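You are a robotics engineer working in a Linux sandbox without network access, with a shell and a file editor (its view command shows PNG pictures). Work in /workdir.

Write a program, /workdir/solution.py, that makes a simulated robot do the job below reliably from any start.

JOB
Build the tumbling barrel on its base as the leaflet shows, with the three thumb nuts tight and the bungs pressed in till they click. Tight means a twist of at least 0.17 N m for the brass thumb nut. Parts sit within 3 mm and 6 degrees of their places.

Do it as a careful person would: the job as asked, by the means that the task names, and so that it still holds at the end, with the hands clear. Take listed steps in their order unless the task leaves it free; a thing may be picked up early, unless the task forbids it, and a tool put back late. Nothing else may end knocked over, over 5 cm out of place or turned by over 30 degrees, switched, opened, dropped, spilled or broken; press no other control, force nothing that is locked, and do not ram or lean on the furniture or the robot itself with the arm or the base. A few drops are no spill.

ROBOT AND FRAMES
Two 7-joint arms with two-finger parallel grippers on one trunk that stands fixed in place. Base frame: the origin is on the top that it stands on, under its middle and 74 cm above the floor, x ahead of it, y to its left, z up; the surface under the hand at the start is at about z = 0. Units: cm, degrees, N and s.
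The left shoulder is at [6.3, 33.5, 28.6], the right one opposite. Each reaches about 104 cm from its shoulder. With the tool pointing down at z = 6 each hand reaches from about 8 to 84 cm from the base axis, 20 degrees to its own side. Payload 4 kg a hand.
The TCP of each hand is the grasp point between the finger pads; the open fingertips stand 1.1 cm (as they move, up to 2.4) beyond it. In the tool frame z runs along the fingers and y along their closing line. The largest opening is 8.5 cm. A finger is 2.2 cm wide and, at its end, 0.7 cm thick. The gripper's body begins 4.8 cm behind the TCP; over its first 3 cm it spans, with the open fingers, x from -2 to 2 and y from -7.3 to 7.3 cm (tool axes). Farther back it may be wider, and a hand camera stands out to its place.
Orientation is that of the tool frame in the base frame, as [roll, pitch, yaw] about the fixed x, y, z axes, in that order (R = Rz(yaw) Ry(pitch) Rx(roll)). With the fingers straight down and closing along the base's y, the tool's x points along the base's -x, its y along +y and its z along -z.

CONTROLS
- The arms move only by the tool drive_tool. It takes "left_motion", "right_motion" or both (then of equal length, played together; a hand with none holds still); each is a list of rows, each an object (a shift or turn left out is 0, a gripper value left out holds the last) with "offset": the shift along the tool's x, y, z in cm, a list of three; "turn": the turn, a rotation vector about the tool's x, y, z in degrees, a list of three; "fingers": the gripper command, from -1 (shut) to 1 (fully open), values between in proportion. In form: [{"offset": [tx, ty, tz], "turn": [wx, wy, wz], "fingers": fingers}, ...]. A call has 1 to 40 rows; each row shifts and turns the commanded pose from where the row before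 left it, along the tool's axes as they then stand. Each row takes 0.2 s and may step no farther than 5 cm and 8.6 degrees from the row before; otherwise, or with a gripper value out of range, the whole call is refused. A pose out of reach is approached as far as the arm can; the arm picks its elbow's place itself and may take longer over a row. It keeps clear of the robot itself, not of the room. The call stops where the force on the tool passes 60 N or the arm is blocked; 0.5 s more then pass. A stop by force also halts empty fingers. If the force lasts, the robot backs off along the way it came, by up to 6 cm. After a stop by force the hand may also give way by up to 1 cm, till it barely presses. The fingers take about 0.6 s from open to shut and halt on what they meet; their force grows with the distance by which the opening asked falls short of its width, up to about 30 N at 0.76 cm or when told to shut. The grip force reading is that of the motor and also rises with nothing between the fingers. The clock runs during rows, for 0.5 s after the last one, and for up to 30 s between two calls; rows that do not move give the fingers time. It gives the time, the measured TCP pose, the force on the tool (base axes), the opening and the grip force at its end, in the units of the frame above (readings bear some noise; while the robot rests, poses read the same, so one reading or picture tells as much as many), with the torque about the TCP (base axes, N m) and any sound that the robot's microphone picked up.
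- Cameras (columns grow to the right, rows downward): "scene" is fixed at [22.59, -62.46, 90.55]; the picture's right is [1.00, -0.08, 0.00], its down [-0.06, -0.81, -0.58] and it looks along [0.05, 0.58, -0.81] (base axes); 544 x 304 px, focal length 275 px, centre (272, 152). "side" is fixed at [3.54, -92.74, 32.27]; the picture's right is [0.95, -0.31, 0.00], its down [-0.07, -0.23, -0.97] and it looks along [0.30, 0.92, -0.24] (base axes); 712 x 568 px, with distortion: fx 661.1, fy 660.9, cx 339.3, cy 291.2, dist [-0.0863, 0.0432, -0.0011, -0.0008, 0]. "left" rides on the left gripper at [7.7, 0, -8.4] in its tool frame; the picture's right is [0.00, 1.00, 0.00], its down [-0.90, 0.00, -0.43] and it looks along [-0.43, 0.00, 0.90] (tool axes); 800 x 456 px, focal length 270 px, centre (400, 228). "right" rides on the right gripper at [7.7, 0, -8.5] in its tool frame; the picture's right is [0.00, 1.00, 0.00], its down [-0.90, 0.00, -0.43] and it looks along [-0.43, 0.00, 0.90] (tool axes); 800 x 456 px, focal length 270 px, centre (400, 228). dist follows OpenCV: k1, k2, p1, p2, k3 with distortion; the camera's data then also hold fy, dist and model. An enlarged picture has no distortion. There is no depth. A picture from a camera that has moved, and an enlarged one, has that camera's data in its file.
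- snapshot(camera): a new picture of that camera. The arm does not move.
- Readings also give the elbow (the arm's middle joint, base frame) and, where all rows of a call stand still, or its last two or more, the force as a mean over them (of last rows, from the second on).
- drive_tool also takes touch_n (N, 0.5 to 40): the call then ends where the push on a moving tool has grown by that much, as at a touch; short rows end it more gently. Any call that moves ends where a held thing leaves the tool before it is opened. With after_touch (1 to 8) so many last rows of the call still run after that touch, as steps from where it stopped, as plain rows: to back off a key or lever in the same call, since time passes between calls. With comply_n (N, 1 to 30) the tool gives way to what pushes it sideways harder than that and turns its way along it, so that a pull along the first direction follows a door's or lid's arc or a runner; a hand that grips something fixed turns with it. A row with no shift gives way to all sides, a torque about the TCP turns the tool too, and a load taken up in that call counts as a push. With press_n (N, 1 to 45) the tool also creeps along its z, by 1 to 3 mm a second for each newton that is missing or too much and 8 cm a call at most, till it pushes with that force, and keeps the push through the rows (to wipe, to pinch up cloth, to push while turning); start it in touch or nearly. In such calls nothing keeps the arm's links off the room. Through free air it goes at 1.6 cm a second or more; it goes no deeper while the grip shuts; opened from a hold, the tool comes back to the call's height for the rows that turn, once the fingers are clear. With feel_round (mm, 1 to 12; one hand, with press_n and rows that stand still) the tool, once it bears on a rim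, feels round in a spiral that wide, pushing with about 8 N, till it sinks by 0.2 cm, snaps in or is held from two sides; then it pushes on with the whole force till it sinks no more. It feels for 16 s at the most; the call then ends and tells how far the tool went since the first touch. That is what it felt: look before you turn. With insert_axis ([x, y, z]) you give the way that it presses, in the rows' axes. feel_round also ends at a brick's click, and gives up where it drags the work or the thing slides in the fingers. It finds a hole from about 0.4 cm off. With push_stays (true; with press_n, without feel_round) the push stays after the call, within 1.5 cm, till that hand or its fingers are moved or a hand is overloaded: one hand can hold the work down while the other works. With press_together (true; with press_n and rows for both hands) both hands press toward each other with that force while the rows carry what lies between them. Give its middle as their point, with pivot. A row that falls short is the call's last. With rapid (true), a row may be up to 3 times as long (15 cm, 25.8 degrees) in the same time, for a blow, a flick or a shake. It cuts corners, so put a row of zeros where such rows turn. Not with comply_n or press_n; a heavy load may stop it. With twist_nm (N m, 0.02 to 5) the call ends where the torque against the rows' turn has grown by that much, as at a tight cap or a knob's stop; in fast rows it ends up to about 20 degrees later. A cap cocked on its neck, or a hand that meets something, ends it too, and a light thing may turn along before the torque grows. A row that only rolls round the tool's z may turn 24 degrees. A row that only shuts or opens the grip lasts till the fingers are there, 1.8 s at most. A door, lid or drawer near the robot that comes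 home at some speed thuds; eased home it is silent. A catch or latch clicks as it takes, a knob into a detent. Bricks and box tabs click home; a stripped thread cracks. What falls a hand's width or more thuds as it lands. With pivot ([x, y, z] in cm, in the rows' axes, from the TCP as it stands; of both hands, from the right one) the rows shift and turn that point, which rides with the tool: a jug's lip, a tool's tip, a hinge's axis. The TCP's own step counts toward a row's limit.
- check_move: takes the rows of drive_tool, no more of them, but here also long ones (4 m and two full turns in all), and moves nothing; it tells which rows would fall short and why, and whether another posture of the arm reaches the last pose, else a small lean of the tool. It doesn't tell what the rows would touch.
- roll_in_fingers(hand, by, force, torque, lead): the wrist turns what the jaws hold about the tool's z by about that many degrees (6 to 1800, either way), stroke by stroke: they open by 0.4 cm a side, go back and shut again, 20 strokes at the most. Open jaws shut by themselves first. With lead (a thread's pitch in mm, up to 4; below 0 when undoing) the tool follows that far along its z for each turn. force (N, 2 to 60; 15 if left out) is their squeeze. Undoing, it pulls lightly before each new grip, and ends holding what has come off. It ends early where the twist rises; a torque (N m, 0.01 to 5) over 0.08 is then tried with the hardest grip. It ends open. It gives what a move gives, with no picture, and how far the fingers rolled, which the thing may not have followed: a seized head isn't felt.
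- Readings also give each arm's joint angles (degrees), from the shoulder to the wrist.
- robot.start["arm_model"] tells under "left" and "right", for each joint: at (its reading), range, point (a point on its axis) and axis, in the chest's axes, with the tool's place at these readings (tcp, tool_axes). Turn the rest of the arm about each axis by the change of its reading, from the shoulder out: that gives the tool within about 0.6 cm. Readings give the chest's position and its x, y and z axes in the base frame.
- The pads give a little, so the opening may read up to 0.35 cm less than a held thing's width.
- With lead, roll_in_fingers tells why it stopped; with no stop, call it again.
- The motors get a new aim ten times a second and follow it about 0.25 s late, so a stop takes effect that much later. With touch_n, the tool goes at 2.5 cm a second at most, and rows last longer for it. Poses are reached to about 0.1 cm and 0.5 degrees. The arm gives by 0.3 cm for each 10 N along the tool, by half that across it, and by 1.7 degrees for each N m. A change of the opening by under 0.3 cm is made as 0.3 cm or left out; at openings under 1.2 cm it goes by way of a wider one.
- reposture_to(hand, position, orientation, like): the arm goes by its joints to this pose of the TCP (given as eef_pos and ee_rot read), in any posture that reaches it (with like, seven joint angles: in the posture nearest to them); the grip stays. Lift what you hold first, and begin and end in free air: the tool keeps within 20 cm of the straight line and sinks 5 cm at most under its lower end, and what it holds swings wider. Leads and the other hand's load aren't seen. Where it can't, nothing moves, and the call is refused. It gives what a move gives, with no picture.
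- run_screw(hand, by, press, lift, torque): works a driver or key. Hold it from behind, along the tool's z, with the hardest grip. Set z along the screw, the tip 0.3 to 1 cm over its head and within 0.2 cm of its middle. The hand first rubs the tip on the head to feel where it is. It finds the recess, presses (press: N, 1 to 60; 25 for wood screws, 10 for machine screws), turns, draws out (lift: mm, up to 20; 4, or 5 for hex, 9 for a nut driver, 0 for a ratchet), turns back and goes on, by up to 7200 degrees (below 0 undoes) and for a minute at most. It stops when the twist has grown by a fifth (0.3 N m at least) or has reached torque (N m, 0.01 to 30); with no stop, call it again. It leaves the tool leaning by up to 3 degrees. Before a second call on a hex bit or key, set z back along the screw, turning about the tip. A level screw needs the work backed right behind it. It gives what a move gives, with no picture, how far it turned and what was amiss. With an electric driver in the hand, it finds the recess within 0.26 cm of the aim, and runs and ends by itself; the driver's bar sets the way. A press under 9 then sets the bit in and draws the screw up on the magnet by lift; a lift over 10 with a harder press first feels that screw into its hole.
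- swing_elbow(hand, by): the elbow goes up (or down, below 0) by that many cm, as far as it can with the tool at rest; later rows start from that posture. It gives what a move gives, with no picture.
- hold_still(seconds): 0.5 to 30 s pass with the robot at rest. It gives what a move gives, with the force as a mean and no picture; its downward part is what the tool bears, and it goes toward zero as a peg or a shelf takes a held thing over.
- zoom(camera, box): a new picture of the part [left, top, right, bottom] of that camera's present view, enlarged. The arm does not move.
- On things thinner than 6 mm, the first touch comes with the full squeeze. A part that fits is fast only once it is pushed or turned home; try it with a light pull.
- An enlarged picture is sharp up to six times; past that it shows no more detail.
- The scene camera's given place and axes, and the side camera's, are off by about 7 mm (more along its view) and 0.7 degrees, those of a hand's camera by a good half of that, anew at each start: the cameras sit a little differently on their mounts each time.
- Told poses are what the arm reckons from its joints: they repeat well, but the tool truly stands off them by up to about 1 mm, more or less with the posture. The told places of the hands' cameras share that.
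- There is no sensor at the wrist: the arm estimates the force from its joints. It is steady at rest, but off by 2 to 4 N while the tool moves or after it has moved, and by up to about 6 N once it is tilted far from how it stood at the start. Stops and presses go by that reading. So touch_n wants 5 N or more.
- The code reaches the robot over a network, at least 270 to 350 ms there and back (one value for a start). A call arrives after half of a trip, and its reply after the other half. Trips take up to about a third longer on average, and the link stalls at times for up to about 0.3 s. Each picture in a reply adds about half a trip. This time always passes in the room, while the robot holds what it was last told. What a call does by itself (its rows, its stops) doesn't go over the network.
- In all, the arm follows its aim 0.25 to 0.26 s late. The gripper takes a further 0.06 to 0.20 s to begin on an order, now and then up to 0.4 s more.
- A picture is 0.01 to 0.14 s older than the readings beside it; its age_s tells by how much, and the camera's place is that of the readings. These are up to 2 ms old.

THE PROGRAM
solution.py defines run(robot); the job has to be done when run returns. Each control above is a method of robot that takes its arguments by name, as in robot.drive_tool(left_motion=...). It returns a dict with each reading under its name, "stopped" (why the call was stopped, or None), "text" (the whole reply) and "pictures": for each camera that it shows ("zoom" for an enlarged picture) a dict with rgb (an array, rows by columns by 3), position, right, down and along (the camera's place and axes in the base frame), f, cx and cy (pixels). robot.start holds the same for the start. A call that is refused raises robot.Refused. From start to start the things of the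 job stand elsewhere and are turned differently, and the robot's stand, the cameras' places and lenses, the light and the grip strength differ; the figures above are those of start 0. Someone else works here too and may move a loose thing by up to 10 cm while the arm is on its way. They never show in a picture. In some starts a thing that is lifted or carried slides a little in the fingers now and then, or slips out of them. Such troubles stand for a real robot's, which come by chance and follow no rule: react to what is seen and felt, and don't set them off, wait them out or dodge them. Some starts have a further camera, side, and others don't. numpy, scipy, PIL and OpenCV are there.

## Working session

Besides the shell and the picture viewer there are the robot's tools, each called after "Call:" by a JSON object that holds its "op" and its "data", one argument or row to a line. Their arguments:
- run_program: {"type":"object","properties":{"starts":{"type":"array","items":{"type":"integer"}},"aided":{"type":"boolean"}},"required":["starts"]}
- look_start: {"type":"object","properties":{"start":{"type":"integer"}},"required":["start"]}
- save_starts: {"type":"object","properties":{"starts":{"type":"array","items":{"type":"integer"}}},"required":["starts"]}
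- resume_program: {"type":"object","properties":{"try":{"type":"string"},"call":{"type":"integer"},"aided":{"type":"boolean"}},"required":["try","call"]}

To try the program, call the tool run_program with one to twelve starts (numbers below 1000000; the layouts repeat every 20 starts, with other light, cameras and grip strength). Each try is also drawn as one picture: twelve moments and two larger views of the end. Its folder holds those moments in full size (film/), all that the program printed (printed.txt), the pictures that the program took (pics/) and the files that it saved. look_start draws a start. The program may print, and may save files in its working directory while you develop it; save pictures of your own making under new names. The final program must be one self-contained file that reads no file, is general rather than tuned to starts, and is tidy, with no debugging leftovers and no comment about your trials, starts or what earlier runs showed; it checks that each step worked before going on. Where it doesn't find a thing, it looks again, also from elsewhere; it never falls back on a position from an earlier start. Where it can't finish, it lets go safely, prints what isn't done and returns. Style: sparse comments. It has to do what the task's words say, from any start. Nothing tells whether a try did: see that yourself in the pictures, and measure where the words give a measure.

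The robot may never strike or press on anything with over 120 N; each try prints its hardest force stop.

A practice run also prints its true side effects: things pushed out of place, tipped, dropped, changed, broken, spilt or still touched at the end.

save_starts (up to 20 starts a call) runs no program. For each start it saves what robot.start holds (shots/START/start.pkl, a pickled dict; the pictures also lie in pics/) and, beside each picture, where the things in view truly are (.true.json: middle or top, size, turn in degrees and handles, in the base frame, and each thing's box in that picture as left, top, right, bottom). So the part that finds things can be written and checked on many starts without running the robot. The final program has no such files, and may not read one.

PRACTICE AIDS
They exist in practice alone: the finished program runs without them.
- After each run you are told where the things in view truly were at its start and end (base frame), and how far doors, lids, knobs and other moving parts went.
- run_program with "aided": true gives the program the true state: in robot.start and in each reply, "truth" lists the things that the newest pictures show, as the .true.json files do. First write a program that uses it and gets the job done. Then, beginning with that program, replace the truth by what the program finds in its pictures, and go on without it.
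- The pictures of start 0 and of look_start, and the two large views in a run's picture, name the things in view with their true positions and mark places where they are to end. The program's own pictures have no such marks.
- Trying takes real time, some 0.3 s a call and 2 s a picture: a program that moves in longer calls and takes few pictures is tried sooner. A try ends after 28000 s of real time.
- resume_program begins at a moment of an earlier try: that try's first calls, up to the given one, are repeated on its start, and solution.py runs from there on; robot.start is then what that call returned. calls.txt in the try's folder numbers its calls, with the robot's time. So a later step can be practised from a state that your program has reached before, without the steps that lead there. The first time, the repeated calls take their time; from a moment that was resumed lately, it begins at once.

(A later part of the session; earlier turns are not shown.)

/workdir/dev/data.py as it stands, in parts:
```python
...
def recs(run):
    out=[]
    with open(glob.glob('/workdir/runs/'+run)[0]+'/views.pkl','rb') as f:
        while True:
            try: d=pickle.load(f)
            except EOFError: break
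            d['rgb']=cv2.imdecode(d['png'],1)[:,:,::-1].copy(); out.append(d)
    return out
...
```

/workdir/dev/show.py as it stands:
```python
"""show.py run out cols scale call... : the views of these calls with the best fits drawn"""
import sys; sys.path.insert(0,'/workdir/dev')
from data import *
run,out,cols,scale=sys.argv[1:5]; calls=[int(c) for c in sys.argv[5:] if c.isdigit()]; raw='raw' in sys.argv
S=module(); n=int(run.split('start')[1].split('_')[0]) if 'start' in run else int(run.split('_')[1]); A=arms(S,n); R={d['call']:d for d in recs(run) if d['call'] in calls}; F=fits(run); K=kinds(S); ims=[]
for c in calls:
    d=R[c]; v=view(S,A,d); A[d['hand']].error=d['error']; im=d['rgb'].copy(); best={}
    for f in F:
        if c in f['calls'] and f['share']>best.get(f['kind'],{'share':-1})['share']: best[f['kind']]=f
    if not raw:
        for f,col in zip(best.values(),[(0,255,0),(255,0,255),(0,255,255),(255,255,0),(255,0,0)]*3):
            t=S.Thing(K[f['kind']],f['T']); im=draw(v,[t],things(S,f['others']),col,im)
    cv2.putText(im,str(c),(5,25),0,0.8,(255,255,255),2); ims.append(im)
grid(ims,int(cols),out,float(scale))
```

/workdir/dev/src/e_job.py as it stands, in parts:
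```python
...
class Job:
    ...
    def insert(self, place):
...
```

```bash
cd /workdir && grep -v '^  #' runs/024_start58/log.txt | cut -c1-230 | head -24; python3 dev/show.py 024_start58 a.png 2 1 68 73 75 139 161 163
```

```text
> survey cpu 1
> calibrate cpu 3
  error [0.25 0.18 0.08] [-0.15 -0.33 -0.11] base [ 31.5  -25.05   0.  ] yaw 0.0 lean 0.0 [0.3 0.4] ['right']
> calibrate cpu 4
  error [ 0.32  0.04 -0.22] [-0.13 -0.55  0.18] base [ 31.46 -25.11   0.  ] yaw 0.0 lean 0.0 [0.3 0.4] ['right', 'left']
> measure_rack cpu 6
    fit [38, 40] measure_rack stocked rack 0.47 [31.49 -7.12 -0.  ] yaw 0.2 lean 0.1 moved [-0.51  0.38 -0.  ] 
    best [9, 13, 19] survey leaflet 0.76 [0.76 0.76 0.44] [ 47.22 -25.51  -0.04] yaw 2.9 lean 90.1 moved [ 0.16  2.55 -0.06] 
  loose [('plate', [16.7, -51.3]), ('nut', [40.2, -46.4]), ('bung', [51.0, -57.1]), ('bung', [45.3, -74.7]), ('bung', [39.0, -64.2]), ('nut', [30.4, -40.3])]
===== mount axle [0.  0.  0.8] yaw 0.0 lean 0.0 cpu 8
> take axle [38.95  2.41  0.62] yaw 90.2 lean 0.1 left [ 0.12  0.22 11.03] yaw -120.0 lean 170.0  cpu 8
    fit [42] take axle 0.70 [38.97  2.33  0.62] yaw 90.5 lean 0.4 moved [ 0.02 -0.08  0.  ] ERR [-0.07 -0.21  0.02] tilt 0
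    fit [44] take axle 0.67 [38.92  2.27  0.64] yaw 90.4 lean 0.4 moved [-0.05 -0.06  0.01] ERR [-0.12 -0.27  0.04] tilt 0
    fit [46] take axle 0.67 [38.93  2.25  0.65] yaw 90.4 lean 0.4 moved [ 0.01 -0.02  0.01] ERR [-0.11 -0.29  0.05] tilt 0
> insert [0.  0.  0.8] yaw 0.0 lean 0.0 cpu 8
    best [50] watch axle 0.51 [0.51 0.41 0.52] [ 31.15 -25.05  15.18] yaw 60.0 lean 0.4 moved [-0.14  0.02  0.02] ERR [-0.2  -0.14  0.08] tilt 0
    best [50] watch base 0.71 [0.71 0.71] [ 31.45 -25.08  -0.01] yaw 0.3 lean 0.0 moved [-0.    0.02 -0.01] 
  watch off [-0.3   0.03 14.38] rot [-0.09  0.38 -0.34]
    best [52] watch axle 0.68 [0.55 0.47 0.68] [ 31.53 -24.9    4.94] yaw 60.4 lean 1.2 moved [-0.03  0.05 -0.28] ERR [-0.31  0.02 -0.26] tilt 1
    best [52] watch base 0.73 [0.73 0.73] [ 31.39 -25.13   0.01] yaw 0.3 lean 0.0 moved [-0.06 -0.05  0.01] 
  watch off [0.14 0.23 4.14] rot [-0.14 -1.14  0.18]
    best [54] watch axle 0.69 [0.69 0.47 0.7 ] [ 31.47 -25.4    2.89] yaw 59.9 lean 0.7 moved [ 0.12 -0.21  0.05] ERR [-0.25 -0.12 -0.21] tilt 1
    best [54] watch base 0.75 [0.75 0.75] [ 31.35 -25.16   0.02] yaw 0.2 lean 0.0 moved [-0.04 -0.03  0.02] 
  watch off [ 0.12 -0.24  2.09] rot [-0.69 -0.16 -0.25]
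```

View /workdir/tmp/a.png

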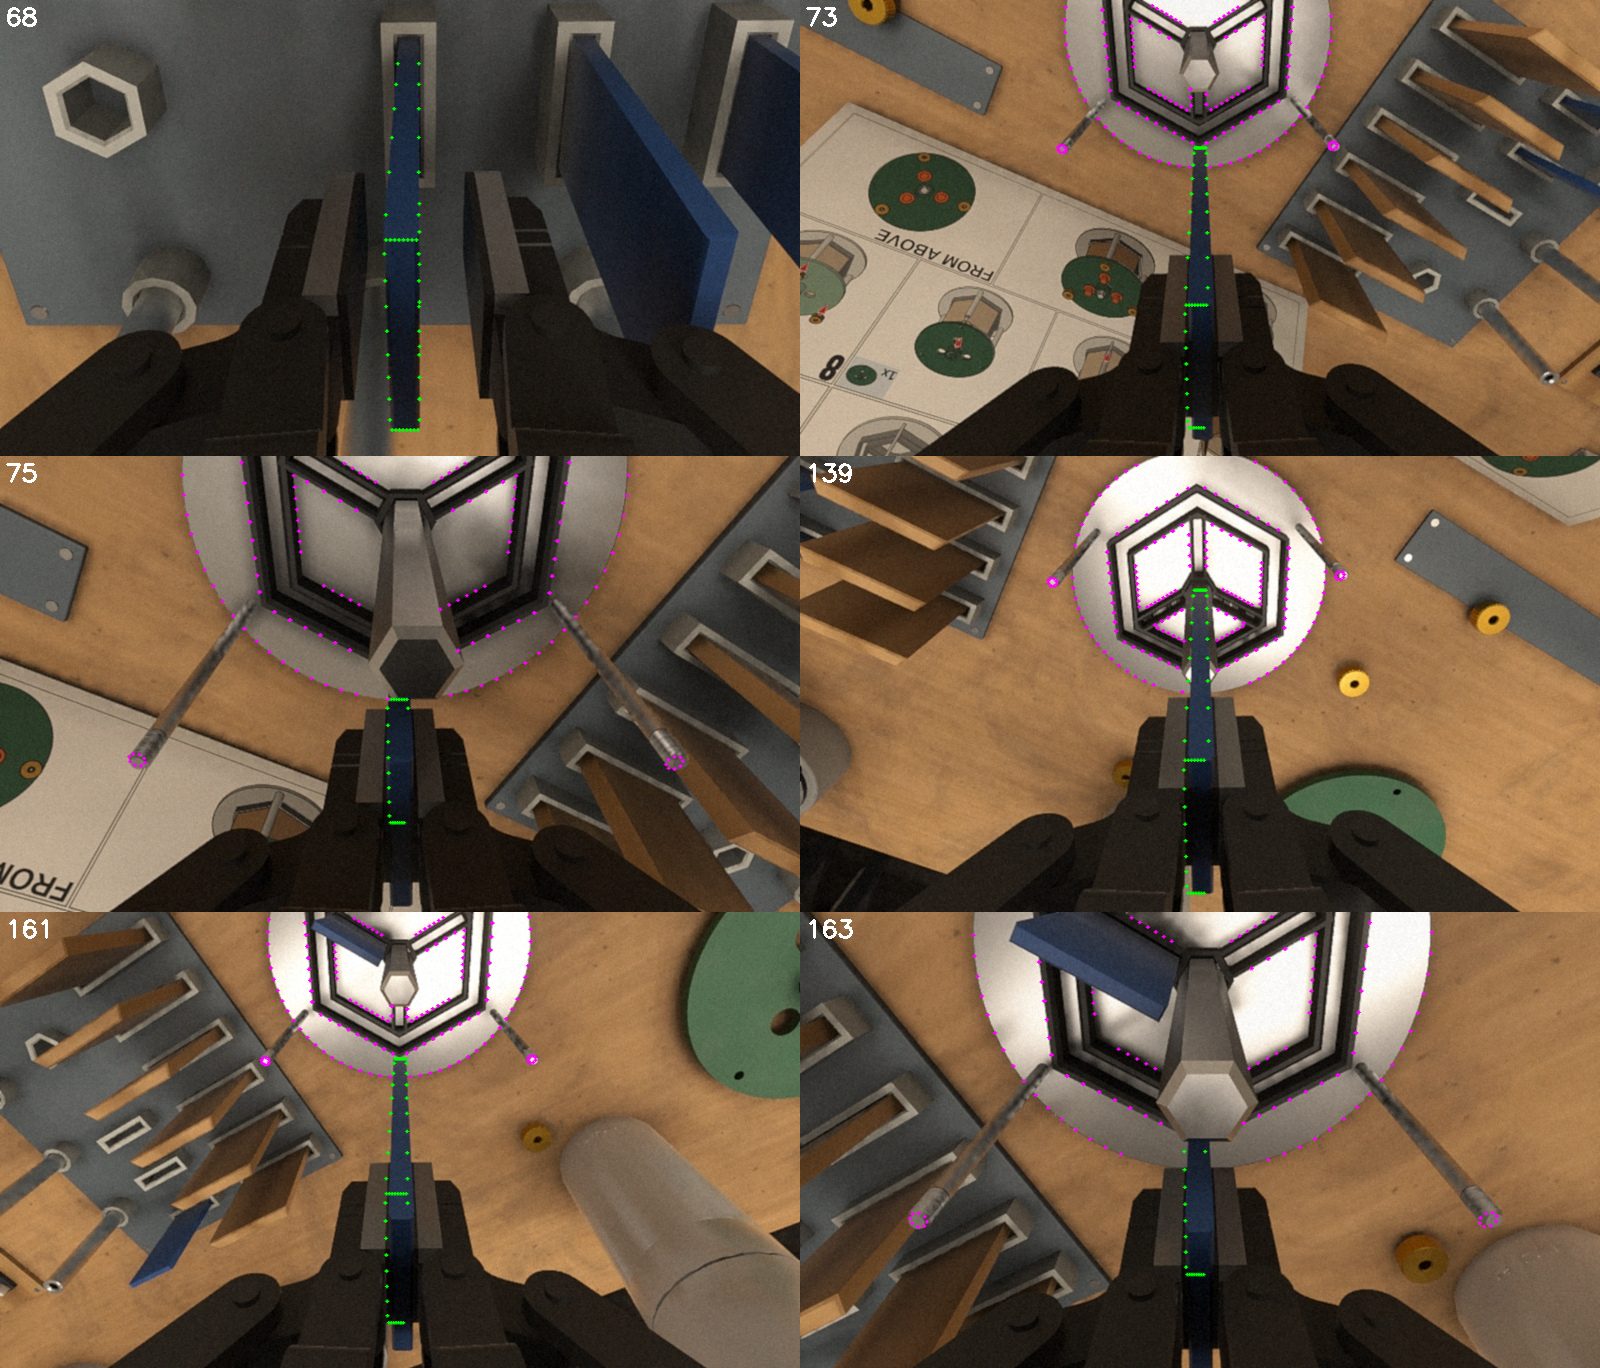

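```bash
cd /workdir && grep -n -A6 'set_down \[7.44 0.77' runs/024_start58/log.txt | cut -c1-330; echo ---- 62; grep -v '^  #' runs/024_start62/log.txt | cut -c1-230 | head -12;  awk '/mount vane \[-2.81/,0' runs/024_start62/log.txt | cut -c1-260 | head -70
```

```text
263:> set_down [7.44 0.77 9.76] yaw -59.8 lean 179.9 cpu 45
264-  #204 446 l drive 22  [ 8.94 -2.79 17.5 ] [-133.3   31.2  -91.4] F [-3.8 -2.9  0.8] op 4.0 q [ 94  49 -33  93  46 101 -39] ["left hand out of reach, approached as far as the arm can: row 15 (row 15: the arm would meet the robot's body;"]
265-!!! set_down Setback the arm was held up
266-!!! restage Setback the arm was held up
267-  #205 448 l drive 2  [ 8.91 -2.77 19.54] [-133.3   31.2  -91.4] F [-2.9 -2.7 -1.4] op 4.0 q [ 93  47 -33  92  45 103 -37] 
268-  #206 449 l drive 1  [ 8.97 -2.74 21.01] [-133.4   31.1  -91.4] F [-3.5 -2.7 -1.9] op 4.0 q [ 93  46 -34  92  45 104 -36] 
269-> insert [-2.81  1.62  0.8 ] yaw 150.0 lean 0.0 cpu 46
---- 62
> survey cpu 1
> calibrate cpu 3
  error [-0.41 -0.23 -0.46] [-0.44 -0.21 -0.13] base [ 31.42 -65.     0.  ] yaw 0.0 lean 0.0 [0.22 0.31] ['right']
> measure_rack cpu 5
    fit [27, 29] measure_rack stocked rack 0.61 [ 31.44 -47.    -0.03] yaw 0.0 lean 0.1 moved [-0.06  0.5  -0.03] 
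    best [9, 13, 17] survey leaflet 0.76 [0.76 0.76 0.45] [ 46.79 -67.9   -0.03] yaw 1.9 lean 89.9 moved [-0.16  0.1   0.02] 
  loose [('plate', [11.6, -91.5]), ('nut', [29.3, -89.9]), ('bung', [45.7, -92.5]), ('bung', [32.5, -99.2]), ('nut', [36.7, -108.4]), ('nut', [9.3, -71.2])]
===== mount axle [0.  0.  0.8] yaw 0.0 lean 0.0 cpu 6
> take axle [ 38.94 -37.5    0.57] yaw 90.0 lean 0.1 right [ 0.   -0.   10.93] yaw -120.0 lean 180.0  cpu 6
    fit [31] take axle 0.74 [ 38.95 -37.54   0.57] yaw 89.9 lean 0.1 moved [ 0.02 -0.04 -0.  ] ERR [-0.04 -0.04 -0.03] tilt 0
    fit [33] take axle 0.67 [ 38.95 -37.55   0.57] yaw 89.8 lean 0.1 moved [-0.   -0.01  0.  ] ERR [-0.04 -0.05 -0.03] tilt 0
> insert [0.  0.  0.8] yaw 0.0 lean 0.0 cpu 7
===== mount vane [-2.81  1.62  0.8 ] yaw 150.0 lean 0.0 cpu 14
> restage vane [ 25.94 -37.51   0.58] yaw 90.0 lean 0.1  cpu 14
> take vane [ 25.94 -37.51   0.58] yaw 90.0 lean 0.1 right [-0.   -0.33  9.72] yaw -90.0 lean 165.0   cpu 15
  #70 150 r drive 10  [ 26.29 -37.26  15.3 ] [-179.7   15.1    0.3] F [ 0.4 -0.2 -0.9] op 5.08 q [  2  12  14 129   0  54  12] 
  #71 151 r drive 1  [ 26.3  -37.51  15.31] [-180.    14.8   -0.3] F [ 0.1 -0.2 -0.6] op 5.08 q [  2  12  14 129   0  53  11] 
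    fit [72] take vane 0.80 [ 26.   -37.55   0.57] yaw 90.0 lean 0.1 moved [ 0.07 -0.04 -0.01] ERR [ 0.01 -0.05 -0.03] tilt 0
  #73 155 r drive 12 {'touch_n': 10} [ 26.37 -37.53  10.25] [179.6  15.2   0.1] F [-0.8  1.   0.2] op 5.08 q [  3  20  15 133  -2  42  14] 
    fit [74] take vane 0.72 [ 25.96 -37.56   0.56] yaw 90.1 lean 0.0 moved [-0.05 -0.01 -0.01] ERR [-0.04 -0.06 -0.04] tilt 0
  #75 158 r drive 1  [ 26.4  -37.53  10.28] [180.   15.4   0.3] F [-0.9  0.9  0.3] op 4.0 q [  2  20  15 133  -3  42  14] 
  #76 159 r drive 4  [ 26.42 -37.52  12.76] [180.   15.4   0.3] F [-0.6 -0.2 -0.8] op 4.0 q [  3  16  15 131  -1  48  13] 
> set_down [ 55.43 -34.99  -0.07] yaw 60.0 lean 0.1 cpu 15
  #77 163 r drive 9  [ 55.76 -35.22  15.64] [-180.    15.   -30.3] F [-1.7 -0.4 -0.7] op 4.0 q [  2  44  17  73 -17  80 -14] 
    best [78] set_down vane 0.67 [0.67 0.56 0.76] [ 55.37 -35.09   5.91] yaw 59.8 lean 0.2 moved [-0.05 -0.   -0.04] ERR [-0.03 -0.07 -0.09] tilt 1
  #79 167 r drive 12 {'touch_n': 6} [ 55.81 -35.11  10.48] [180.   15.  -29.7] F [ 0.  -0.3  0.2] op 4.0 q [  3  47  17  76 -18  73 -11] 
    best [80] set_down vane 0.77 [0.67 0.56 0.77] [ 55.48 -35.     0.71] yaw 60.3 lean 1.6 moved [ 0.08 -0.05 -0.09] ERR [-0.14 -0.03 -0.19] tilt 0
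  #81 169 r drive 4 {'touch_n': 6} [ 56.08 -35.27   9.66] [180.   16.9 -30.2] F [-1.1 -0.1  4.5] op 4.0 q [  2  50  17  74 -19  75 -11] 
  #82 171 r drive 1  [ 56.08 -35.27   9.66] [180.   16.8 -30.2] F [-0.3  0.1 -0.7] op 4.68 q [  2  49  17  74 -19  75 -11] 
  #83 172 r drive 3  [ 56.03 -35.26  11.33] [180.   16.7 -30.2] F [-0.5  0.5 -1. ] op 4.68 q [  2  48  17  74 -18  77 -12] 
  #84 174 r drive 3  [ 56.1  -35.31  21.15] [180.   16.7 -30.2] F [-0.6 -0.2 -0.6] op 4.68 q [  2  42  18  66 -17  90 -15] 
  -> restage True cpu 17
> examine vane [ 55.54 -34.99  -0.16] yaw 59.8 lean 0.3 cpu 17
  #85 179 r drive 14  [ 55.62 -35.08  21.6 ] [180.    0.2  60. ] F [ 0.   0.  -0.9] op 8.48 q [-4 30 -3 84  2 67 61] 
  #87 184 r drive 18  [ 55.6  -35.04  21.61] [-179.9   -0.1  -60.2] F [ 0.   1.2 -0.2] op 8.48 q [ 14  31  27  85 -14  68 -45] 
    best [86, 88] examine vane 0.24 [0.24 0.25] [ 55.74 -35.13  -0.07] yaw 59.6 lean 0.7 moved [ 0.2  -0.14  0.08] 
  #89 191 r drive 26  [ 53.45 -31.24  20.81] [180.   20.2 119.8] F [ 0.6  0.6 -0.6] op 8.48 q [ 9 24 -8 99 28 55 88] 
    best [86, 88, 90] examine vane 0.29 [0.29 0.25] [ 55.81 -35.17   0.2 ] yaw 61.5 lean 3.7 moved [ 0.27 -0.19  0.36] 
  #91 201 r drive 37  [ 51.81 -37.24  20.87] [-179.8   19.8 -149.9] F [ 0.6  0.4 -0.3] op 8.48 q [  16   20   40  110  -39   48 -104] 
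    best [86, 88, 90, 92] examine vane 0.24 [0.24 0.24] [ 55.73 -35.12   0.2 ] yaw 60.0 lean 3.7 moved [ 0.19 -0.14  0.35] 
  -> examine False cpu 20
> search vane [[ 55.55 -35.     4.74]] cpu 20
  #93 209 r drive 30  [ 55.68 -35.06  24.77] [179.7   0.1  59.9] F [ 0.6 -0.7 -0.9] op 8.48 q [-3 28  0 80  1 71 62] 
  #95 214 r drive 18  [ 55.65 -35.08  24.84] [179.8   0.  -60.1] F [-0.8  0.1 -1. ] op 8.48 q [ 14  29  26  81 -13  73 -47] 
  #97 218 r drive 11  [ 52.19 -41.04  23.65] [-179.8   19.6 -120. ] F [ 0.5 -0.5  0.1] op 8.48 q [  2  25  36  96 -37  68 -74] 
  #99 226 r drive 34  [ 52.16 -29.1   23.62] [-180.    20.4  119.7] F [ 0.3  0.6 -0.7] op 8.48 q [13 22 -6 97 26 60 88] 
    best [94, 96, 98, 100] search vane 0.76 [0.76 0.76 0.76 0.76 0.76 0.76 0.34 0.52] [ 63.94 -39.95   0.24] yaw -120.7 lean 89.8 moved [ 0.06 -0.05 -0.04] ERR [-0.07 -0.05 -0.04] tilt 90
> examine vane [ 63.94 -39.95   0.24] yaw -120.7 lean 89.8 cpu 25
  #101 233 r drive 7  [ 59.77 -37.59  12.59] [-180.     0.2   90. ] F [-0.2  0.4  0.7] op 8.48 q [-8 41 -6 82  5 58 91] 
  #103 240 r drive 29  [ 59.79 -37.54  19.45] [-179.8   -0.2 -120. ] F [-0.8  0.1  0.1] op 8.48 q [ 20  42  46  78 -30  73 -92] 
    best [102, 104] examine vane 0.63 [0.63 0.63] [ 63.95 -39.93   0.14] yaw -120.5 lean 89.7 moved [ 0.01  0.02 -0.1 ] ERR [-0.07 -0.05 -0.14] tilt 90
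  -> examine True cpu 26
> restage vane [ 63.95 -39.93   0.14] yaw -120.5 lean 89.7  cpu 26
> take vane [ 63.95 -39.93   0.14] yaw -120.5 lean 89.7 right [0.   2.42 8.84] yaw 90.0 lean 105.0   cpu 27
  #106 247 r drive 14  [ 56.45 -35.53   5.37] [179.7 -14.8 -30.3] F [-1.2  0.6  0.6] op 5.08 q [ 16  40  21 108 -14  22 -19] 
    fit [107] take vane 0.78 [ 64.01 -40.01   0.16] yaw -120.5 lean 89.5 moved [ 0.06 -0.08  0.02] ERR [-0.01 -0.13 -0.1 ] tilt 90
  #108 250 r drive 7 {'touch_n': 10} [ 56.45 -35.58   2.62] [179.9 -14.3 -30.5] F [ 0.1  0.7 -0.3] op 5.08 q [ 14  43  18 108 -15  19 -18] 
    fit [109] take vane 0.90 [ 64.03 -40.     0.17] yaw -120.5 lean 89.4 moved [0.02 0.02 0.01] ERR [ 0.01 -0.11 -0.07] tilt 90
  #110 253 r drive 1  [ 56.46 -35.57   2.66] [179.9 -14.4 -30.5] F [ 0.1  0.7 -0.1] op 4.0 q [ 14  43  18 108 -15  18 -18] 
  #111 254 r drive 4  [ 56.41 -35.59   5.25] [179.9 -14.3 -30.5] F [-0.3  0.  -2.1] op 4.0 q [ 15  40  20 108 -14  22 -19] 
  #112 256 r drive 1  [ 56.45 -35.44   5.03] [179.9 -14.4 -30.5] F [ 0.  -0.9 -0.8] op 4.0 q [ 16  40  20 108 -14  22 -19] 
> set_down [ 11.45 -59.01  -0.05] yaw 150.0 lean 0.1 cpu 27
!!! set_down Setback there is no clear way
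!!! restage Setback there is no clear way
  #113 259 r drive 2  [ 56.4  -35.45   7.07] [179.9 -14.4 -30.5] F [-0.2  0.1 -0.4] op 4.0 q [ 16  38  22 107 -13  25 -20] 
  #114 261 r drive 3  [ 56.38 -35.41  20.99] [-180.   -14.3  -30.5] F [-0.1  0.8 -1. ] op 4.0 q [ 21  25  28  98  -6  47 -24] 
> insert [-2.81  1.62  0.8 ] yaw 150.0 lean 0.0 cpu 30
!!! insert Setback there is no clear way
  #115 264 r drive 2  [ 56.38 -35.38  22.97] [179.9 -14.4 -30.5] F [-0.5  1.1 -1.6] op 4.0 q [ 22  23  28  96  -6  50 -24] 
  #116 265 r drive 1  [ 56.41 -35.39  22.98] [179.9 -14.3 -30.5] F [-0.5  1.  -1.4] op 4.0 q [ 22  24  28  96  -6  50 -24] 
> insert [-2.81  1.62  0.8 ] yaw 150.0 lean 0.0 cpu 32
!!! insert Setback there is no clear way
  #117 268 r drive 2  [ 56.39 -35.41  25.02] [179.9 -14.4 -30.5] F [ 0.5  0.3 -0.6] op 4.0 q [ 22  22  28  94  -5  54 -24] 
  #118 269 r drive 1  [ 56.35 -35.44  24.95] [179.9 -14.3 -30.5] F [ 0.5  0.3 -0.5] op 4.0 q [ 22  22  28  94  -5  54 -25] 
> insert [-2.81  1.62  0.8 ] yaw 150.0 lean 0.0 cpu 33
!!! insert Setback there is no clear way
  #119 271 r drive 2  [ 56.39 -35.35  26.95] [179.9 -14.3 -30.5] F [-0.2  0.1 -1.6] op 4.0 q [ 22  21  29  92  -4  57 -25] 
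  #120 272 r drive 1  [ 56.39 -35.35  26.93] [179.9 -14.3 -30.5] F [-0.2  0.1 -1.4] op 4.0 q [ 22  21  29  92  -4  57 -25] 
> insert [-2.81  1.62  0.8 ] yaw 150.0 lean 0.0 cpu 34
  #121 278 r drive 19  [ 26.9  -64.93  18.07] [-179.8   74.9 -119.9] F [-1.1 -1.5 -0.2] op 4.0 q [-74  62  19  77 -45 118 -16] 
    best [122] watch vane 0.85 [0.85 0.86 0.9 ] [ 28.09 -62.84   9.24] yaw 150.0 lean 0.1 moved [ 0.02  0.06 -0.03] ERR [-0.01  0.07 -0.06] tilt 179
    best [122] watch base 0.59 [0.59 0.63] [ 31.49 -65.03  -0.01] yaw -0.1 lean 0.0 moved [ 0.03  0.01 -0.01] 
```

```bash
cd /workdir && for s in 63 67; do echo ---- $s; awk '/mount plate/,0' runs/024_start$s/log.txt | cut -c1-250 | awk '/> insert/,0' | head -34; done
```

```text
---- 63
> insert [ 0.  0. 10.] yaw 0.0 lean 0.0 cpu 56
  #315 619 l drive 11  [31.41 -9.66 22.88] [179.9  -9.9 -60.3] F [ 0.5  0.5 -2.8] op 3.4 q [ 46  24 -19  93  10  54  -7] 
    best [316] watch plate 0.67 [0.67 0.67 0.66] [31.64 -9.97 18.63] yaw -0.1 lean 0.2 moved [ 0.03  0.04 -0.03] ERR [ 0.15 -0.08  0.03] tilt 0
  watch off [ 0.09 -0.03  8.63] rot [ 0.23  0.05 -0.19]
  #317 623 l drive 8 {'touch_n': 10} [31.29 -9.68 19.65] [179.9  -9.9 -59.8] F [ 1.7  1.4 -2.4] op 3.4 q [ 47  26 -18  97  11  49  -8] 
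    best [318] watch plate 0.68 [0.68 0.7  0.7 ] [31.53 -9.93 15.43] yaw 0.5 lean 0.3 moved [-0.  0. -0.] ERR [ 0.13 -0.14  0.03] tilt 0
  watch off [-0.03  0.02  5.43] rot [0.25 0.09 0.41]
> slide_in [ 0.  0. 10.] yaw 0.0 lean 0.0  [31.56 -9.95 10.  ] yaw 0.0 lean 0.0 cpu 58
  #319 627 l drive 13 {'touch_n': 10} [31.39 -9.71 14.45] [179.1 -10.6 -60.1] F [2.2 0.6 6.5] op 3.4 q [ 47  30 -17 102  12  39  -9] 
    best [320] watch plate 0.70 [0.7  0.7  0.72] [ 31.54 -10.03  10.24] yaw 0.1 lean 1.3 moved [-0.04 -0.    0.02] ERR [ 0.17 -0.11  0.04] tilt 2
  watch off [-0.02 -0.09  0.24] rot [-0.72  1.06  0.08]
  #321 630 l drive 1  [31.38 -9.69 14.44] [179.  -10.5 -60. ] F [0.7 0.5 0.2] op 4.16 q [ 47  30 -17 102  12  39  -9] 
> check plate [ 0.  0. 10.] yaw 0.0 lean 0.0 cpu 59
  #322 631 l drive 2  [31.24 -9.58 15.99] [179.9 -10.  -60.1] F [ 1.6  1.3 -0.4] op 4.16 q [ 47  29 -17 100  12  42 -10] 
  #323 632 l drive 1  [31.35 -9.61 18.11] [179.9 -10.1 -60.1] F [1.3 1.3 0.2] op 4.16 q [ 47  27 -18  98  11  46  -9] 
    fit [324] check plate 0.48 [31.54 -9.98 10.1 ] yaw -0.0 lean 1.0 moved [-0.02 -0.03  0.1 ] ERR [ 0.16 -0.05 -0.1 ] tilt 2
  #325 635 l drive 3  [31.27 -9.57 20.11] [179.9 -10.1 -60.1] F [ 2.4  2.  -0.5] op 4.16 q [ 46  26 -18  97  10  49  -8] 
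  #326 636 l drive 1  [31.28 -9.64 20.96] [179.9 -10.1 -60.1] F [ 2.   1.6 -0.9] op 4.16 q [ 46  25 -18  96  10  51  -8] 
> examine plate [31.54 -9.98 10.1 ] yaw -0.0 lean 1.0 cpu 59
  #327 639 l drive 10  [ 31.62 -10.04  30.64] [ 179.9   -0.1 -120.2] F [ 1.3  1.3 -0.4] op 8.51 q [ 40  30 -33  71  16  83  49] 
  #329 644 l drive 18  [ 31.52 -10.04  30.6 ] [-179.8    0.1    0.1] F [2.4 3.  0. ] op 8.51 q [ 56  27  -6  71   3  82 -61] 
    best [328, 330] examine plate 0.12 [0.1  0.09 0.07 0.1  0.1  0.12] [ 30.81 -10.54   0.  ] yaw 108.8 lean 0.0 moved [-0.59 -0.69  0.  ] 
    best [328, 330] examine plate 0.17 [0.15 0.1  0.11 0.17 0.1  0.1  0.14 0.1 ] [29.85 -8.73  4.97] yaw 4.8 lean 26.5 moved [-1.55  0.73  2.19] 
  #331 654 l drive 11  [34.59 -4.77 29.55] [-179.7   19.9   60. ] F [ 1.3  2.3 -0.9] op 8.51 q [ 42  20   3  87 -22  71 -92] 
    best [328, 330, 332] examine plate 0.12 [0.11 0.09 0.1  0.11 0.11 0.12] [ 30.83 -10.51  -0.01] yaw 108.6 lean 0.1 moved [-0.58 -0.42 -0.01] 
    best [328, 330, 332] examine plate 0.16 [0.15 0.11 0.11 0.16 0.12 0.1  0.16 0.13] [30.43 -9.    6.59] yaw 6.2 lean 22.1 moved [-0.98  0.7   2.01] ERR [-0.32  0.6  -3.75] tilt 2
  #333 668 l drive 34  [ 25.47 -10.01  29.56] [179.7  19.8 179.5] F [1.8 3.2 1.3] op 8.51 q [ 51  24 -40  87  36  76  82] 
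    best [328, 330, 332, 334] examine plate 0.14 [0.11 0.14 0.14 0.12 0.13 0.13] [ 31.57 -10.09  -0.  ] yaw 35.4 lean 0.1 moved [ 0.04 -0.08 -0.  ] 
    best [328, 330, 332, 334] examine plate 0.17 [0.17 0.12 0.12 0.16 0.13 0.13 0.15 0.11] [31.73 -8.84  7.06] yaw 0.9 lean 20.7 moved [0.21 0.77 2.05] ERR [ 0.15  0.42 -3.26] tilt 2
  -> examine False cpu 83
!!! check Setback the plate does not sit in its place
!!! insert Setback the plate does not sit in its place
  #335 681 l drive 3  [ 25.47 -10.01  31.58] [179.8  19.8 179.6] F [ 1.8  1.8 -0.7] op 8.51 q [ 51  24 -40  84  35  79  84] 
  #336 682 l drive 1  [ 25.47 -10.01  31.57] [179.7  19.8 179.6] F [ 1.9  1.7 -0.7] op 8.51 q [ 51  24 -40  84  35  79  84] 
---- 67
> insert [ 0.  0. 10.] yaw 0.0 lean 0.0 cpu 56
  #319 638 r drive 13  [ 36.64 -19.96  22.78] [179.8  10.1   0.1] F [-1.8  0.2 -3.8] op 3.4 q [ 44  16  31 106 -11  70  -9] 
    best [320] watch plate 0.63 [0.63 0.62 0.63] [ 36.33 -20.07  18.54] yaw 119.9 lean 0.4 moved [-0.02 -0.04  0.01] ERR [ 0.04 -0.06  0.04] tilt 0
  watch off [-0.08 -0.09  8.54] rot [-0.29  0.26  0.05]
  #321 642 r drive 8 {'touch_n': 10} [ 36.74 -19.96  19.64] [-179.7    9.9    0.1] F [-0.8  2.1 -1.1] op 3.4 q [ 43  19  30 109 -13  65  -6] 
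    best [322] watch plate 0.63 [0.63 0.63 0.62] [ 36.46 -19.98  15.46] yaw 119.8 lean 0.2 moved [0. 0. 0.] ERR [ 0.06 -0.09  0.06] tilt 0
  watch off [ 0.05 -0.01  5.46] rot [ 0.11  0.13 -0.08]
> slide_in [ 0.  0. 10.] yaw 120.0 lean 0.0  [ 36.41 -19.98  10.  ] yaw 119.9 lean 0.0 cpu 57
  #323 647 r drive 13 {'touch_n': 10} [ 36.73 -19.93  14.69] [-179.7    9.9    0.2] F [-1.9  0.5 -1.7] op 3.4 q [ 40  24  28 113 -16  56  -3] ['stopped in row 13 (right hand): the force on the tool changed by as much as was asked; the commanded pose 
    best [324] watch plate 0.62 [0.62 0.63 0.65] [ 36.41 -20.02  10.47] yaw 119.8 lean 0.5 moved [-0.01 -0.05  0.03] ERR [ 0.01 -0.11  0.07] tilt 1
  watch off [-0.01 -0.04  0.47] rot [-0.44  0.16 -0.07]
  #325 649 r drive 3 {'touch_n': 22} [ 36.8  -19.92  14.48] [-179.7    9.7    0.1] F [-2.4 -0.6  9.5] op 3.4 q [ 40  24  28 114 -16  56  -3] 
    best [326] watch plate 0.67 [0.67 0.69 0.7 ] [ 36.44 -19.98  10.28] yaw 119.7 lean 1.6 moved [-0.08  0.01  0.02] ERR [ 0.1  -0.06  0.08] tilt 2
  watch off [0.03 0.   0.28] rot [-0.4   1.56 -0.15]
  #327 652 r drive 1  [ 36.81 -19.91  14.49] [-179.7    9.6    0.1] F [-1.6  0.3  0.7] op 4.16 q [ 40  24  28 114 -16  56  -3] 
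> check plate [ 0.  0. 10.] yaw 120.0 lean 0.0 cpu 58
  #328 653 r drive 2  [ 36.72 -19.93  16.03] [-179.7    9.6    0. ] F [-1.   0.2 -1.3] op 4.16 q [ 41  22  28 113 -15  58  -4] 
  #329 654 r drive 1  [ 36.71 -19.91  18.08] [-179.7    9.6    0.1] F [-1.2  1.3 -2.3] op 4.16 q [ 42  20  29 111 -14  62  -6] 
    fit [330] check plate 0.47 [ 36.45 -19.95  10.11] yaw 119.7 lean 0.1 moved [0.04 0.03 0.11] ERR [ 0.05 -0.04 -0.09] tilt 2
  #331 656 r drive 2  [ 36.68 -19.87  20.1 ] [-179.7    9.6    0. ] F [-2.   3.3 -1.7] op 4.16 q [ 42  18  29 109 -12  65  -7] 
  #332 658 r drive 1  [ 36.68 -19.92  21.06] [-179.7    9.6    0.1] F [-1.2  0.3 -1.7] op 4.16 q [ 42  17  29 108 -12  67  -8] 
> examine plate [ 36.45 -19.95  10.11] yaw 119.7 lean 0.1 cpu 59
  #333 662 r drive 14  [ 36.53 -19.9   30.67] [180.    0.1  90.3] F [-1.6  1.  -2. ] op 8.47 q [ 37   4  15 103  -1  74  69] 
  #335 667 r drive 18  [ 36.56 -19.91  30.62] [-179.9    0.   -29.7] F [-0.6  0.3 -0.5] op 8.47 q [ 40   4  18 103  -1  73 -51] 
    best [334, 336] examine plate 0.14 [0.14 0.11 0.11 0.13 0.13 0.11] [ 36.45 -21.2    0.  ] yaw -6.0 lean 0.1 moved [ 0.13 -1.26  0.  ] 
    best [334, 336] examine plate 0.19 [0.19 0.14 0.15 0.16 0.12 0.11 0.14 0.12] [ 36.9  -19.05   5.6 ] yaw -7.4 lean 15.5 moved [0.58 0.51 1.9 ] 
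  #337 676 r drive 11  [ 41.74 -16.87  29.56] [179.9  20.3  30.3] F [-1.9  0.  -1.1] op 8.47 q [34 27 13 77 -3 97 10] 
    best [334, 336, 338] examine plate 0.16 [0.15 0.15 0.15 0.16 0.16 0.13] [ 36.69 -20.08   0.  ] yaw 65.1 lean 0.1 moved [ 0.3  -0.14  0.  ] 
    best [334, 336, 338] examine plate 0.20 [0.19 0.17 0.19 0.18 0.15 0.14 0.17 0.13] [ 36.17 -21.35   7.11] yaw -1.3 lean 15.2 moved [-0.22 -1.8   1.97] ERR [-0.32 -0.96 -3.15] tilt 2
  #339 689 r drive 18  [ 36.52 -25.99  29.59] [179.8  20.  -89.9] F [-0.6  1.3  0.1] op 8.47 q [ 28   2  36 111 -22  72 -74] 
    best [334, 336, 338, 340] examine plate 0.18 [0.17 0.15 0.16 0.15 0.18 0.16] [ 36.66 -20.08  -0.01] yaw 81.0 lean 0.1 moved [ 0.27 -0.2  -0.01] 
    best [334, 336, 338, 340] examine plate 0.23 [0.19 0.16 0.16 0.19 0.15 0.14 0.17 0.13] [ 37.11 -20.63   7.41] yaw 0.7 lean 19.0 moved [ 0.73 -1.15  2.  ] ERR [ 0.26 -0.31 -2.89] tilt 2
  -> examine False cpu 84
!!! check Setback the plate does not sit in its place
```

```bash
cd /workdir && cat > dev/tr.py <<'E'
"""tr.py run call... : truth at these views"""
import sys; sys.path.insert(0,'/workdir/dev')
from data import *
R={d['call']:d for d in recs(sys.argv[1])}
for c in map(int,sys.argv[2:]):
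    d=R[c]; B=d['world']['built'][0][1]; print(c,d['tag'],'base',B[:3,3])
    for t in d['truth']:
        p=np.linalg.inv(B)[:3]@np.r_[t['centre'],1]
        print('   ',t['name'][-6:],t['centre'],'r %.2f a %.1f'%(np.hypot(*p[:2]),np.degrees(np.arctan2(p[1],p[0]))),{k:v for k,v in t.items() if k not in('name','centre','size','box','handles')})
E
python3 dev/tr.py 024_start63 316 320 | cut -c1-200; python3 dev/tr.py 024_start67 322 326| cut -c1-200; python3 dev/show.py 024_start63 a.png 2 1 318 320 324 328 raw
```

```text
316 watch base [31.56 -9.95  0.  ]
     stave [34.4, -14.8, 5.8] r 5.63 a -59.7 {'yaw': -150.0, 'tilt': 0, 'foot_top_z': [0.8, 10.8]}
     stave [28.7, -14.9, 5.8] r 5.72 a -120.0 {'yaw': 150.0, 'tilt': 0, 'foot_top_z': [0.8, 10.8]}
     stave [25.9, -10.0, 5.8] r 5.66 a -179.5 {'yaw': 90.0, 'tilt': 0, 'foot_top_z': [0.8, 10.8]}
     stave [28.7, -5.2, 5.8] r 5.54 a 121.0 {'yaw': 30.0, 'tilt': 0, 'foot_top_z': [0.8, 10.8]}
     stave [34.3, -5.2, 5.8] r 5.48 a 59.9 {'yaw': -30.0, 'tilt': 0, 'foot_top_z': [0.8, 10.8]}
     stave [37.1, -10.0, 5.8] r 5.54 a -0.6 {'yaw': -90.0, 'tilt': 0, 'foot_top_z': [0.8, 10.8]}
    e vane [31.5, -13.2, 5.7] r 3.26 a -91.0 {'yaw': -90.0, 'tilt': 0, 'foot_top_z': [0.8, 10.6]}
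    e vane [28.7, -8.4, 5.7] r 3.25 a 151.5 {'yaw': -30.0, 'tilt': 0, 'foot_top_z': [0.8, 10.6]}
    e vane [34.3, -8.4, 5.7] r 3.15 a 29.3 {'yaw': 30.0, 'tilt': 0, 'foot_top_z': [0.8, 10.6]}
    d axle [31.5, -10.0, 7.8] r 0.08 a -136.0 {'yaw': -180.0, 'tilt': 0, 'foot_top_z': [0.8, 14.8]}
    r tube [38.8, -14.2, 5.8] r 8.40 a -30.5 {'yaw': -90.0, 'tilt': 0, 'foot_top_z': [0.8, 10.8]}
    r tube [24.1, -14.3, 5.8] r 8.64 a -149.8 {'yaw': 180.0, 'tilt': 0, 'foot_top_z': [0.8, 10.8]}
    r tube [31.5, -1.6, 5.8] r 8.35 a 90.3 {'yaw': -165.0, 'tilt': 0, 'foot_top_z': [0.8, 10.8]}
     plate [31.5, -9.9, 20.5] r 0.07 a 141.3 {'yaw': -90.0, 'tilt': 0, 'foot_top_z': [18.6, 22.5]}
    mb nut [39.6, -32.8, 0.9] r 24.23 a -70.7 {'yaw': -135.0, 'tilt': 19, 'foot_top_z': [-0.4, 2.2]}
    e bung [44.7, -13.0, 1.2] r 13.49 a -13.1 {'yaw': -123.0, 'tilt': 0, 'foot_top_z': [0.0, 2.4]}
320 watch base [31.56 -9.95  0.  ]
     stave [34.3, -14.8, 5.8] r 5.58 a -60.6 {'yaw': -150.0, 'tilt': 0, 'foot_top_z': [0.8, 10.8]}
     stave [28.7, -14.9, 5.8] r 5.72 a -120.0 {'yaw': 150.0, 'tilt': 0, 'foot_top_z': [0.8, 10.8]}
     stave [25.9, -10.0, 5.8] r 5.66 a -179.5 {'yaw': 90.0, 'tilt': 0, 'foot_top_z': [0.8, 10.8]}
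     stave [28.7, -5.2, 5.8] r 5.54 a 121.0 {'yaw': 30.0, 'tilt': 0, 'foot_top_z': [0.8, 10.8]}
     stave [34.3, -5.2, 5.8] r 5.48 a 59.9 {'yaw': -30.0, 'tilt': 0, 'foot_top_z': [0.8, 10.8]}
     stave [37.1, -10.0, 5.8] r 5.54 a -0.6 {'yaw': -90.0, 'tilt': 0, 'foot_top_z': [0.8, 10.8]}
    e vane [31.5, -13.2, 5.7] r 3.26 a -91.0 {'yaw': -90.0, 'tilt': 0, 'foot_top_z': [0.8, 10.6]}
    e vane [28.7, -8.4, 5.7] r 3.25 a 151.5 {'yaw': -30.0, 'tilt': 0, 'foot_top_z': [0.8, 10.6]}
    e vane [34.3, -8.4, 5.7] r 3.15 a 29.3 {'yaw': 30.0, 'tilt': 0, 'foot_top_z': [0.8, 10.6]}
    d axle [31.5, -10.0, 7.8] r 0.08 a -136.0 {'yaw': -180.0, 'tilt': 0, 'foot_top_z': [0.8, 14.8]}
    r tube [38.8, -14.2, 5.8] r 8.40 a -30.5 {'yaw': -90.0, 'tilt': 0, 'foot_top_z': [0.8, 10.8]}
    r tube [24.1, -14.3, 5.8] r 8.64 a -149.8 {'yaw': 180.0, 'tilt': 0, 'foot_top_z': [0.8, 10.8]}
    r tube [31.5, -1.6, 5.8] r 8.35 a 90.3 {'yaw': -165.0, 'tilt': 0, 'foot_top_z': [0.8, 10.8]}
     plate [31.4, -9.9, 12.1] r 0.16 a 163.8 {'yaw': -90.0, 'tilt': 2, 'foot_top_z': [9.8, 14.4]}
    mb nut [39.6, -32.8, 0.9] r 24.23 a -70.7 {'yaw': -135.0, 'tilt': 19, 'foot_top_z': [-0.4, 2.2]}
    e bung [44.7, -13.0, 1.2] r 13.49 a -13.1 {'yaw': -123.0, 'tilt': 0, 'foot_top_z': [0.0, 2.4]}
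322 watch base [ 36.41 -19.98   0.  ]
     stave [39.3, -24.8, 5.8] r 5.62 a -59.0 {'yaw': -150.0, 'tilt': 0, 'foot_top_z': [0.8, 10.8]}
     stave [33.7, -24.8, 5.8] r 5.53 a -119.3 {'yaw': 150.0, 'tilt': 0, 'foot_top_z': [0.8, 10.8]}
     stave [30.9, -20.0, 5.8] r 5.51 a -179.7 {'yaw': 90.0, 'tilt': 0, 'foot_top_z': [0.8, 10.8]}
     stave [33.7, -15.1, 5.8] r 5.58 a 119.2 {'yaw': 30.0, 'tilt': 0, 'foot_top_z': [0.8, 10.8]}
     stave [39.3, -15.2, 5.8] r 5.58 a 59.0 {'yaw': -30.0, 'tilt': 0, 'foot_top_z': [0.8, 10.8]}
     stave [42.1, -20.0, 5.8] r 5.69 a -0.1 {'yaw': -90.0, 'tilt': 0, 'foot_top_z': [0.8, 10.8]}
    e vane [36.5, -23.2, 5.7] r 3.22 a -88.4 {'yaw': -90.0, 'tilt': 0, 'foot_top_z': [0.8, 10.6]}
    e vane [33.7, -18.4, 5.7] r 3.14 a 149.9 {'yaw': -30.0, 'tilt': 0, 'foot_top_z': [0.8, 10.6]}
    e vane [39.3, -18.4, 5.7] r 3.29 a 28.8 {'yaw': 30.0, 'tilt': 0, 'foot_top_z': [0.8, 10.6]}
    d axle [36.5, -20.0, 7.8] r 0.09 a -14.3 {'yaw': 180.0, 'tilt': 0, 'foot_top_z': [0.8, 14.8]}
    r tube [43.9, -24.2, 5.8] r 8.59 a -29.3 {'yaw': -180.0, 'tilt': 0, 'foot_top_z': [0.8, 10.8]}
    r tube [29.2, -24.2, 5.8] r 8.36 a -149.6 {'yaw': -121.0, 'tilt': 0, 'foot_top_z': [0.8, 10.8]}
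    r tube [36.5, -11.5, 5.8] r 8.48 a 89.5 {'yaw': -15.0, 'tilt': 0, 'foot_top_z': [0.8, 10.8]}
     plate [36.4, -19.9, 17.3] r 0.08 a 100.4 {'yaw': 30.0, 'tilt': 0, 'foot_top_z': [15.3, 19.2]}
    mb nut [53.2, -53.4, 0.8] r 37.40 a -63.2 {'yaw': -54.0, 'tilt': 0, 'foot_top_z': [0.0, 1.5]}
    e bung [49.3, -31.0, 1.4] r 16.96 a -40.4 {'yaw': 0.0, 'tilt': 14, 'foot_top_z': [-0.1, 2.9]}
326 watch base [ 36.41 -19.98   0.  ]
     stave [39.3, -24.8, 5.8] r 5.62 a -59.0 {'yaw': -150.0, 'tilt': 0, 'foot_top_z': [0.8, 10.8]}
     stave [33.7, -24.8, 5.8] r 5.53 a -119.3 {'yaw': 150.0, 'tilt': 0, 'foot_top_z': [0.8, 10.8]}
     stave [30.9, -20.0, 5.8] r 5.51 a -179.7 {'yaw': 90.0, 'tilt': 0, 'foot_top_z': [0.8, 10.8]}
     stave [33.7, -15.1, 5.8] r 5.58 a 119.2 {'yaw': 30.0, 'tilt': 0, 'foot_top_z': [0.8, 10.8]}
     stave [39.3, -15.2, 5.8] r 5.58 a 59.0 {'yaw': -30.0, 'tilt': 0, 'foot_top_z': [0.8, 10.8]}
     stave [42.1, -20.0, 5.8] r 5.69 a -0.1 {'yaw': -90.0, 'tilt': 0, 'foot_top_z': [0.8, 10.8]}
    e vane [36.5, -23.2, 5.7] r 3.22 a -88.4 {'yaw': -90.0, 'tilt': 0, 'foot_top_z': [0.8, 10.6]}
    e vane [33.7, -18.4, 5.7] r 3.14 a 149.9 {'yaw': -30.0, 'tilt': 0, 'foot_top_z': [0.8, 10.6]}
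    e vane [39.3, -18.4, 5.7] r 3.29 a 28.8 {'yaw': 30.0, 'tilt': 0, 'foot_top_z': [0.8, 10.6]}
    d axle [36.5, -20.0, 7.8] r 0.09 a -14.3 {'yaw': 180.0, 'tilt': 0, 'foot_top_z': [0.8, 14.8]}
    r tube [43.9, -24.2, 5.8] r 8.59 a -29.3 {'yaw': -180.0, 'tilt': 0, 'foot_top_z': [0.8, 10.8]}
    r tube [29.2, -24.2, 5.8] r 8.36 a -149.6 {'yaw': -121.0, 'tilt': 0, 'foot_top_z': [0.8, 10.8]}
    r tube [36.5, -11.5, 5.8] r 8.48 a 89.5 {'yaw': -15.0, 'tilt': 0, 'foot_top_z': [0.8, 10.8]}
     plate [36.4, -19.9, 12.1] r 0.08 a 100.4 {'yaw': 30.0, 'tilt': 2, 'foot_top_z': [9.9, 14.3]}
    mb nut [53.2, -53.4, 0.8] r 37.40 a -63.2 {'yaw': -54.0, 'tilt': 0, 'foot_top_z': [0.0, 1.5]}
    e bung [49.3, -31.0, 1.4] r 16.96 a -40.4 {'yaw': 0.0, 'tilt': 14, 'foot_top_z': [-0.1, 2.9]}
```

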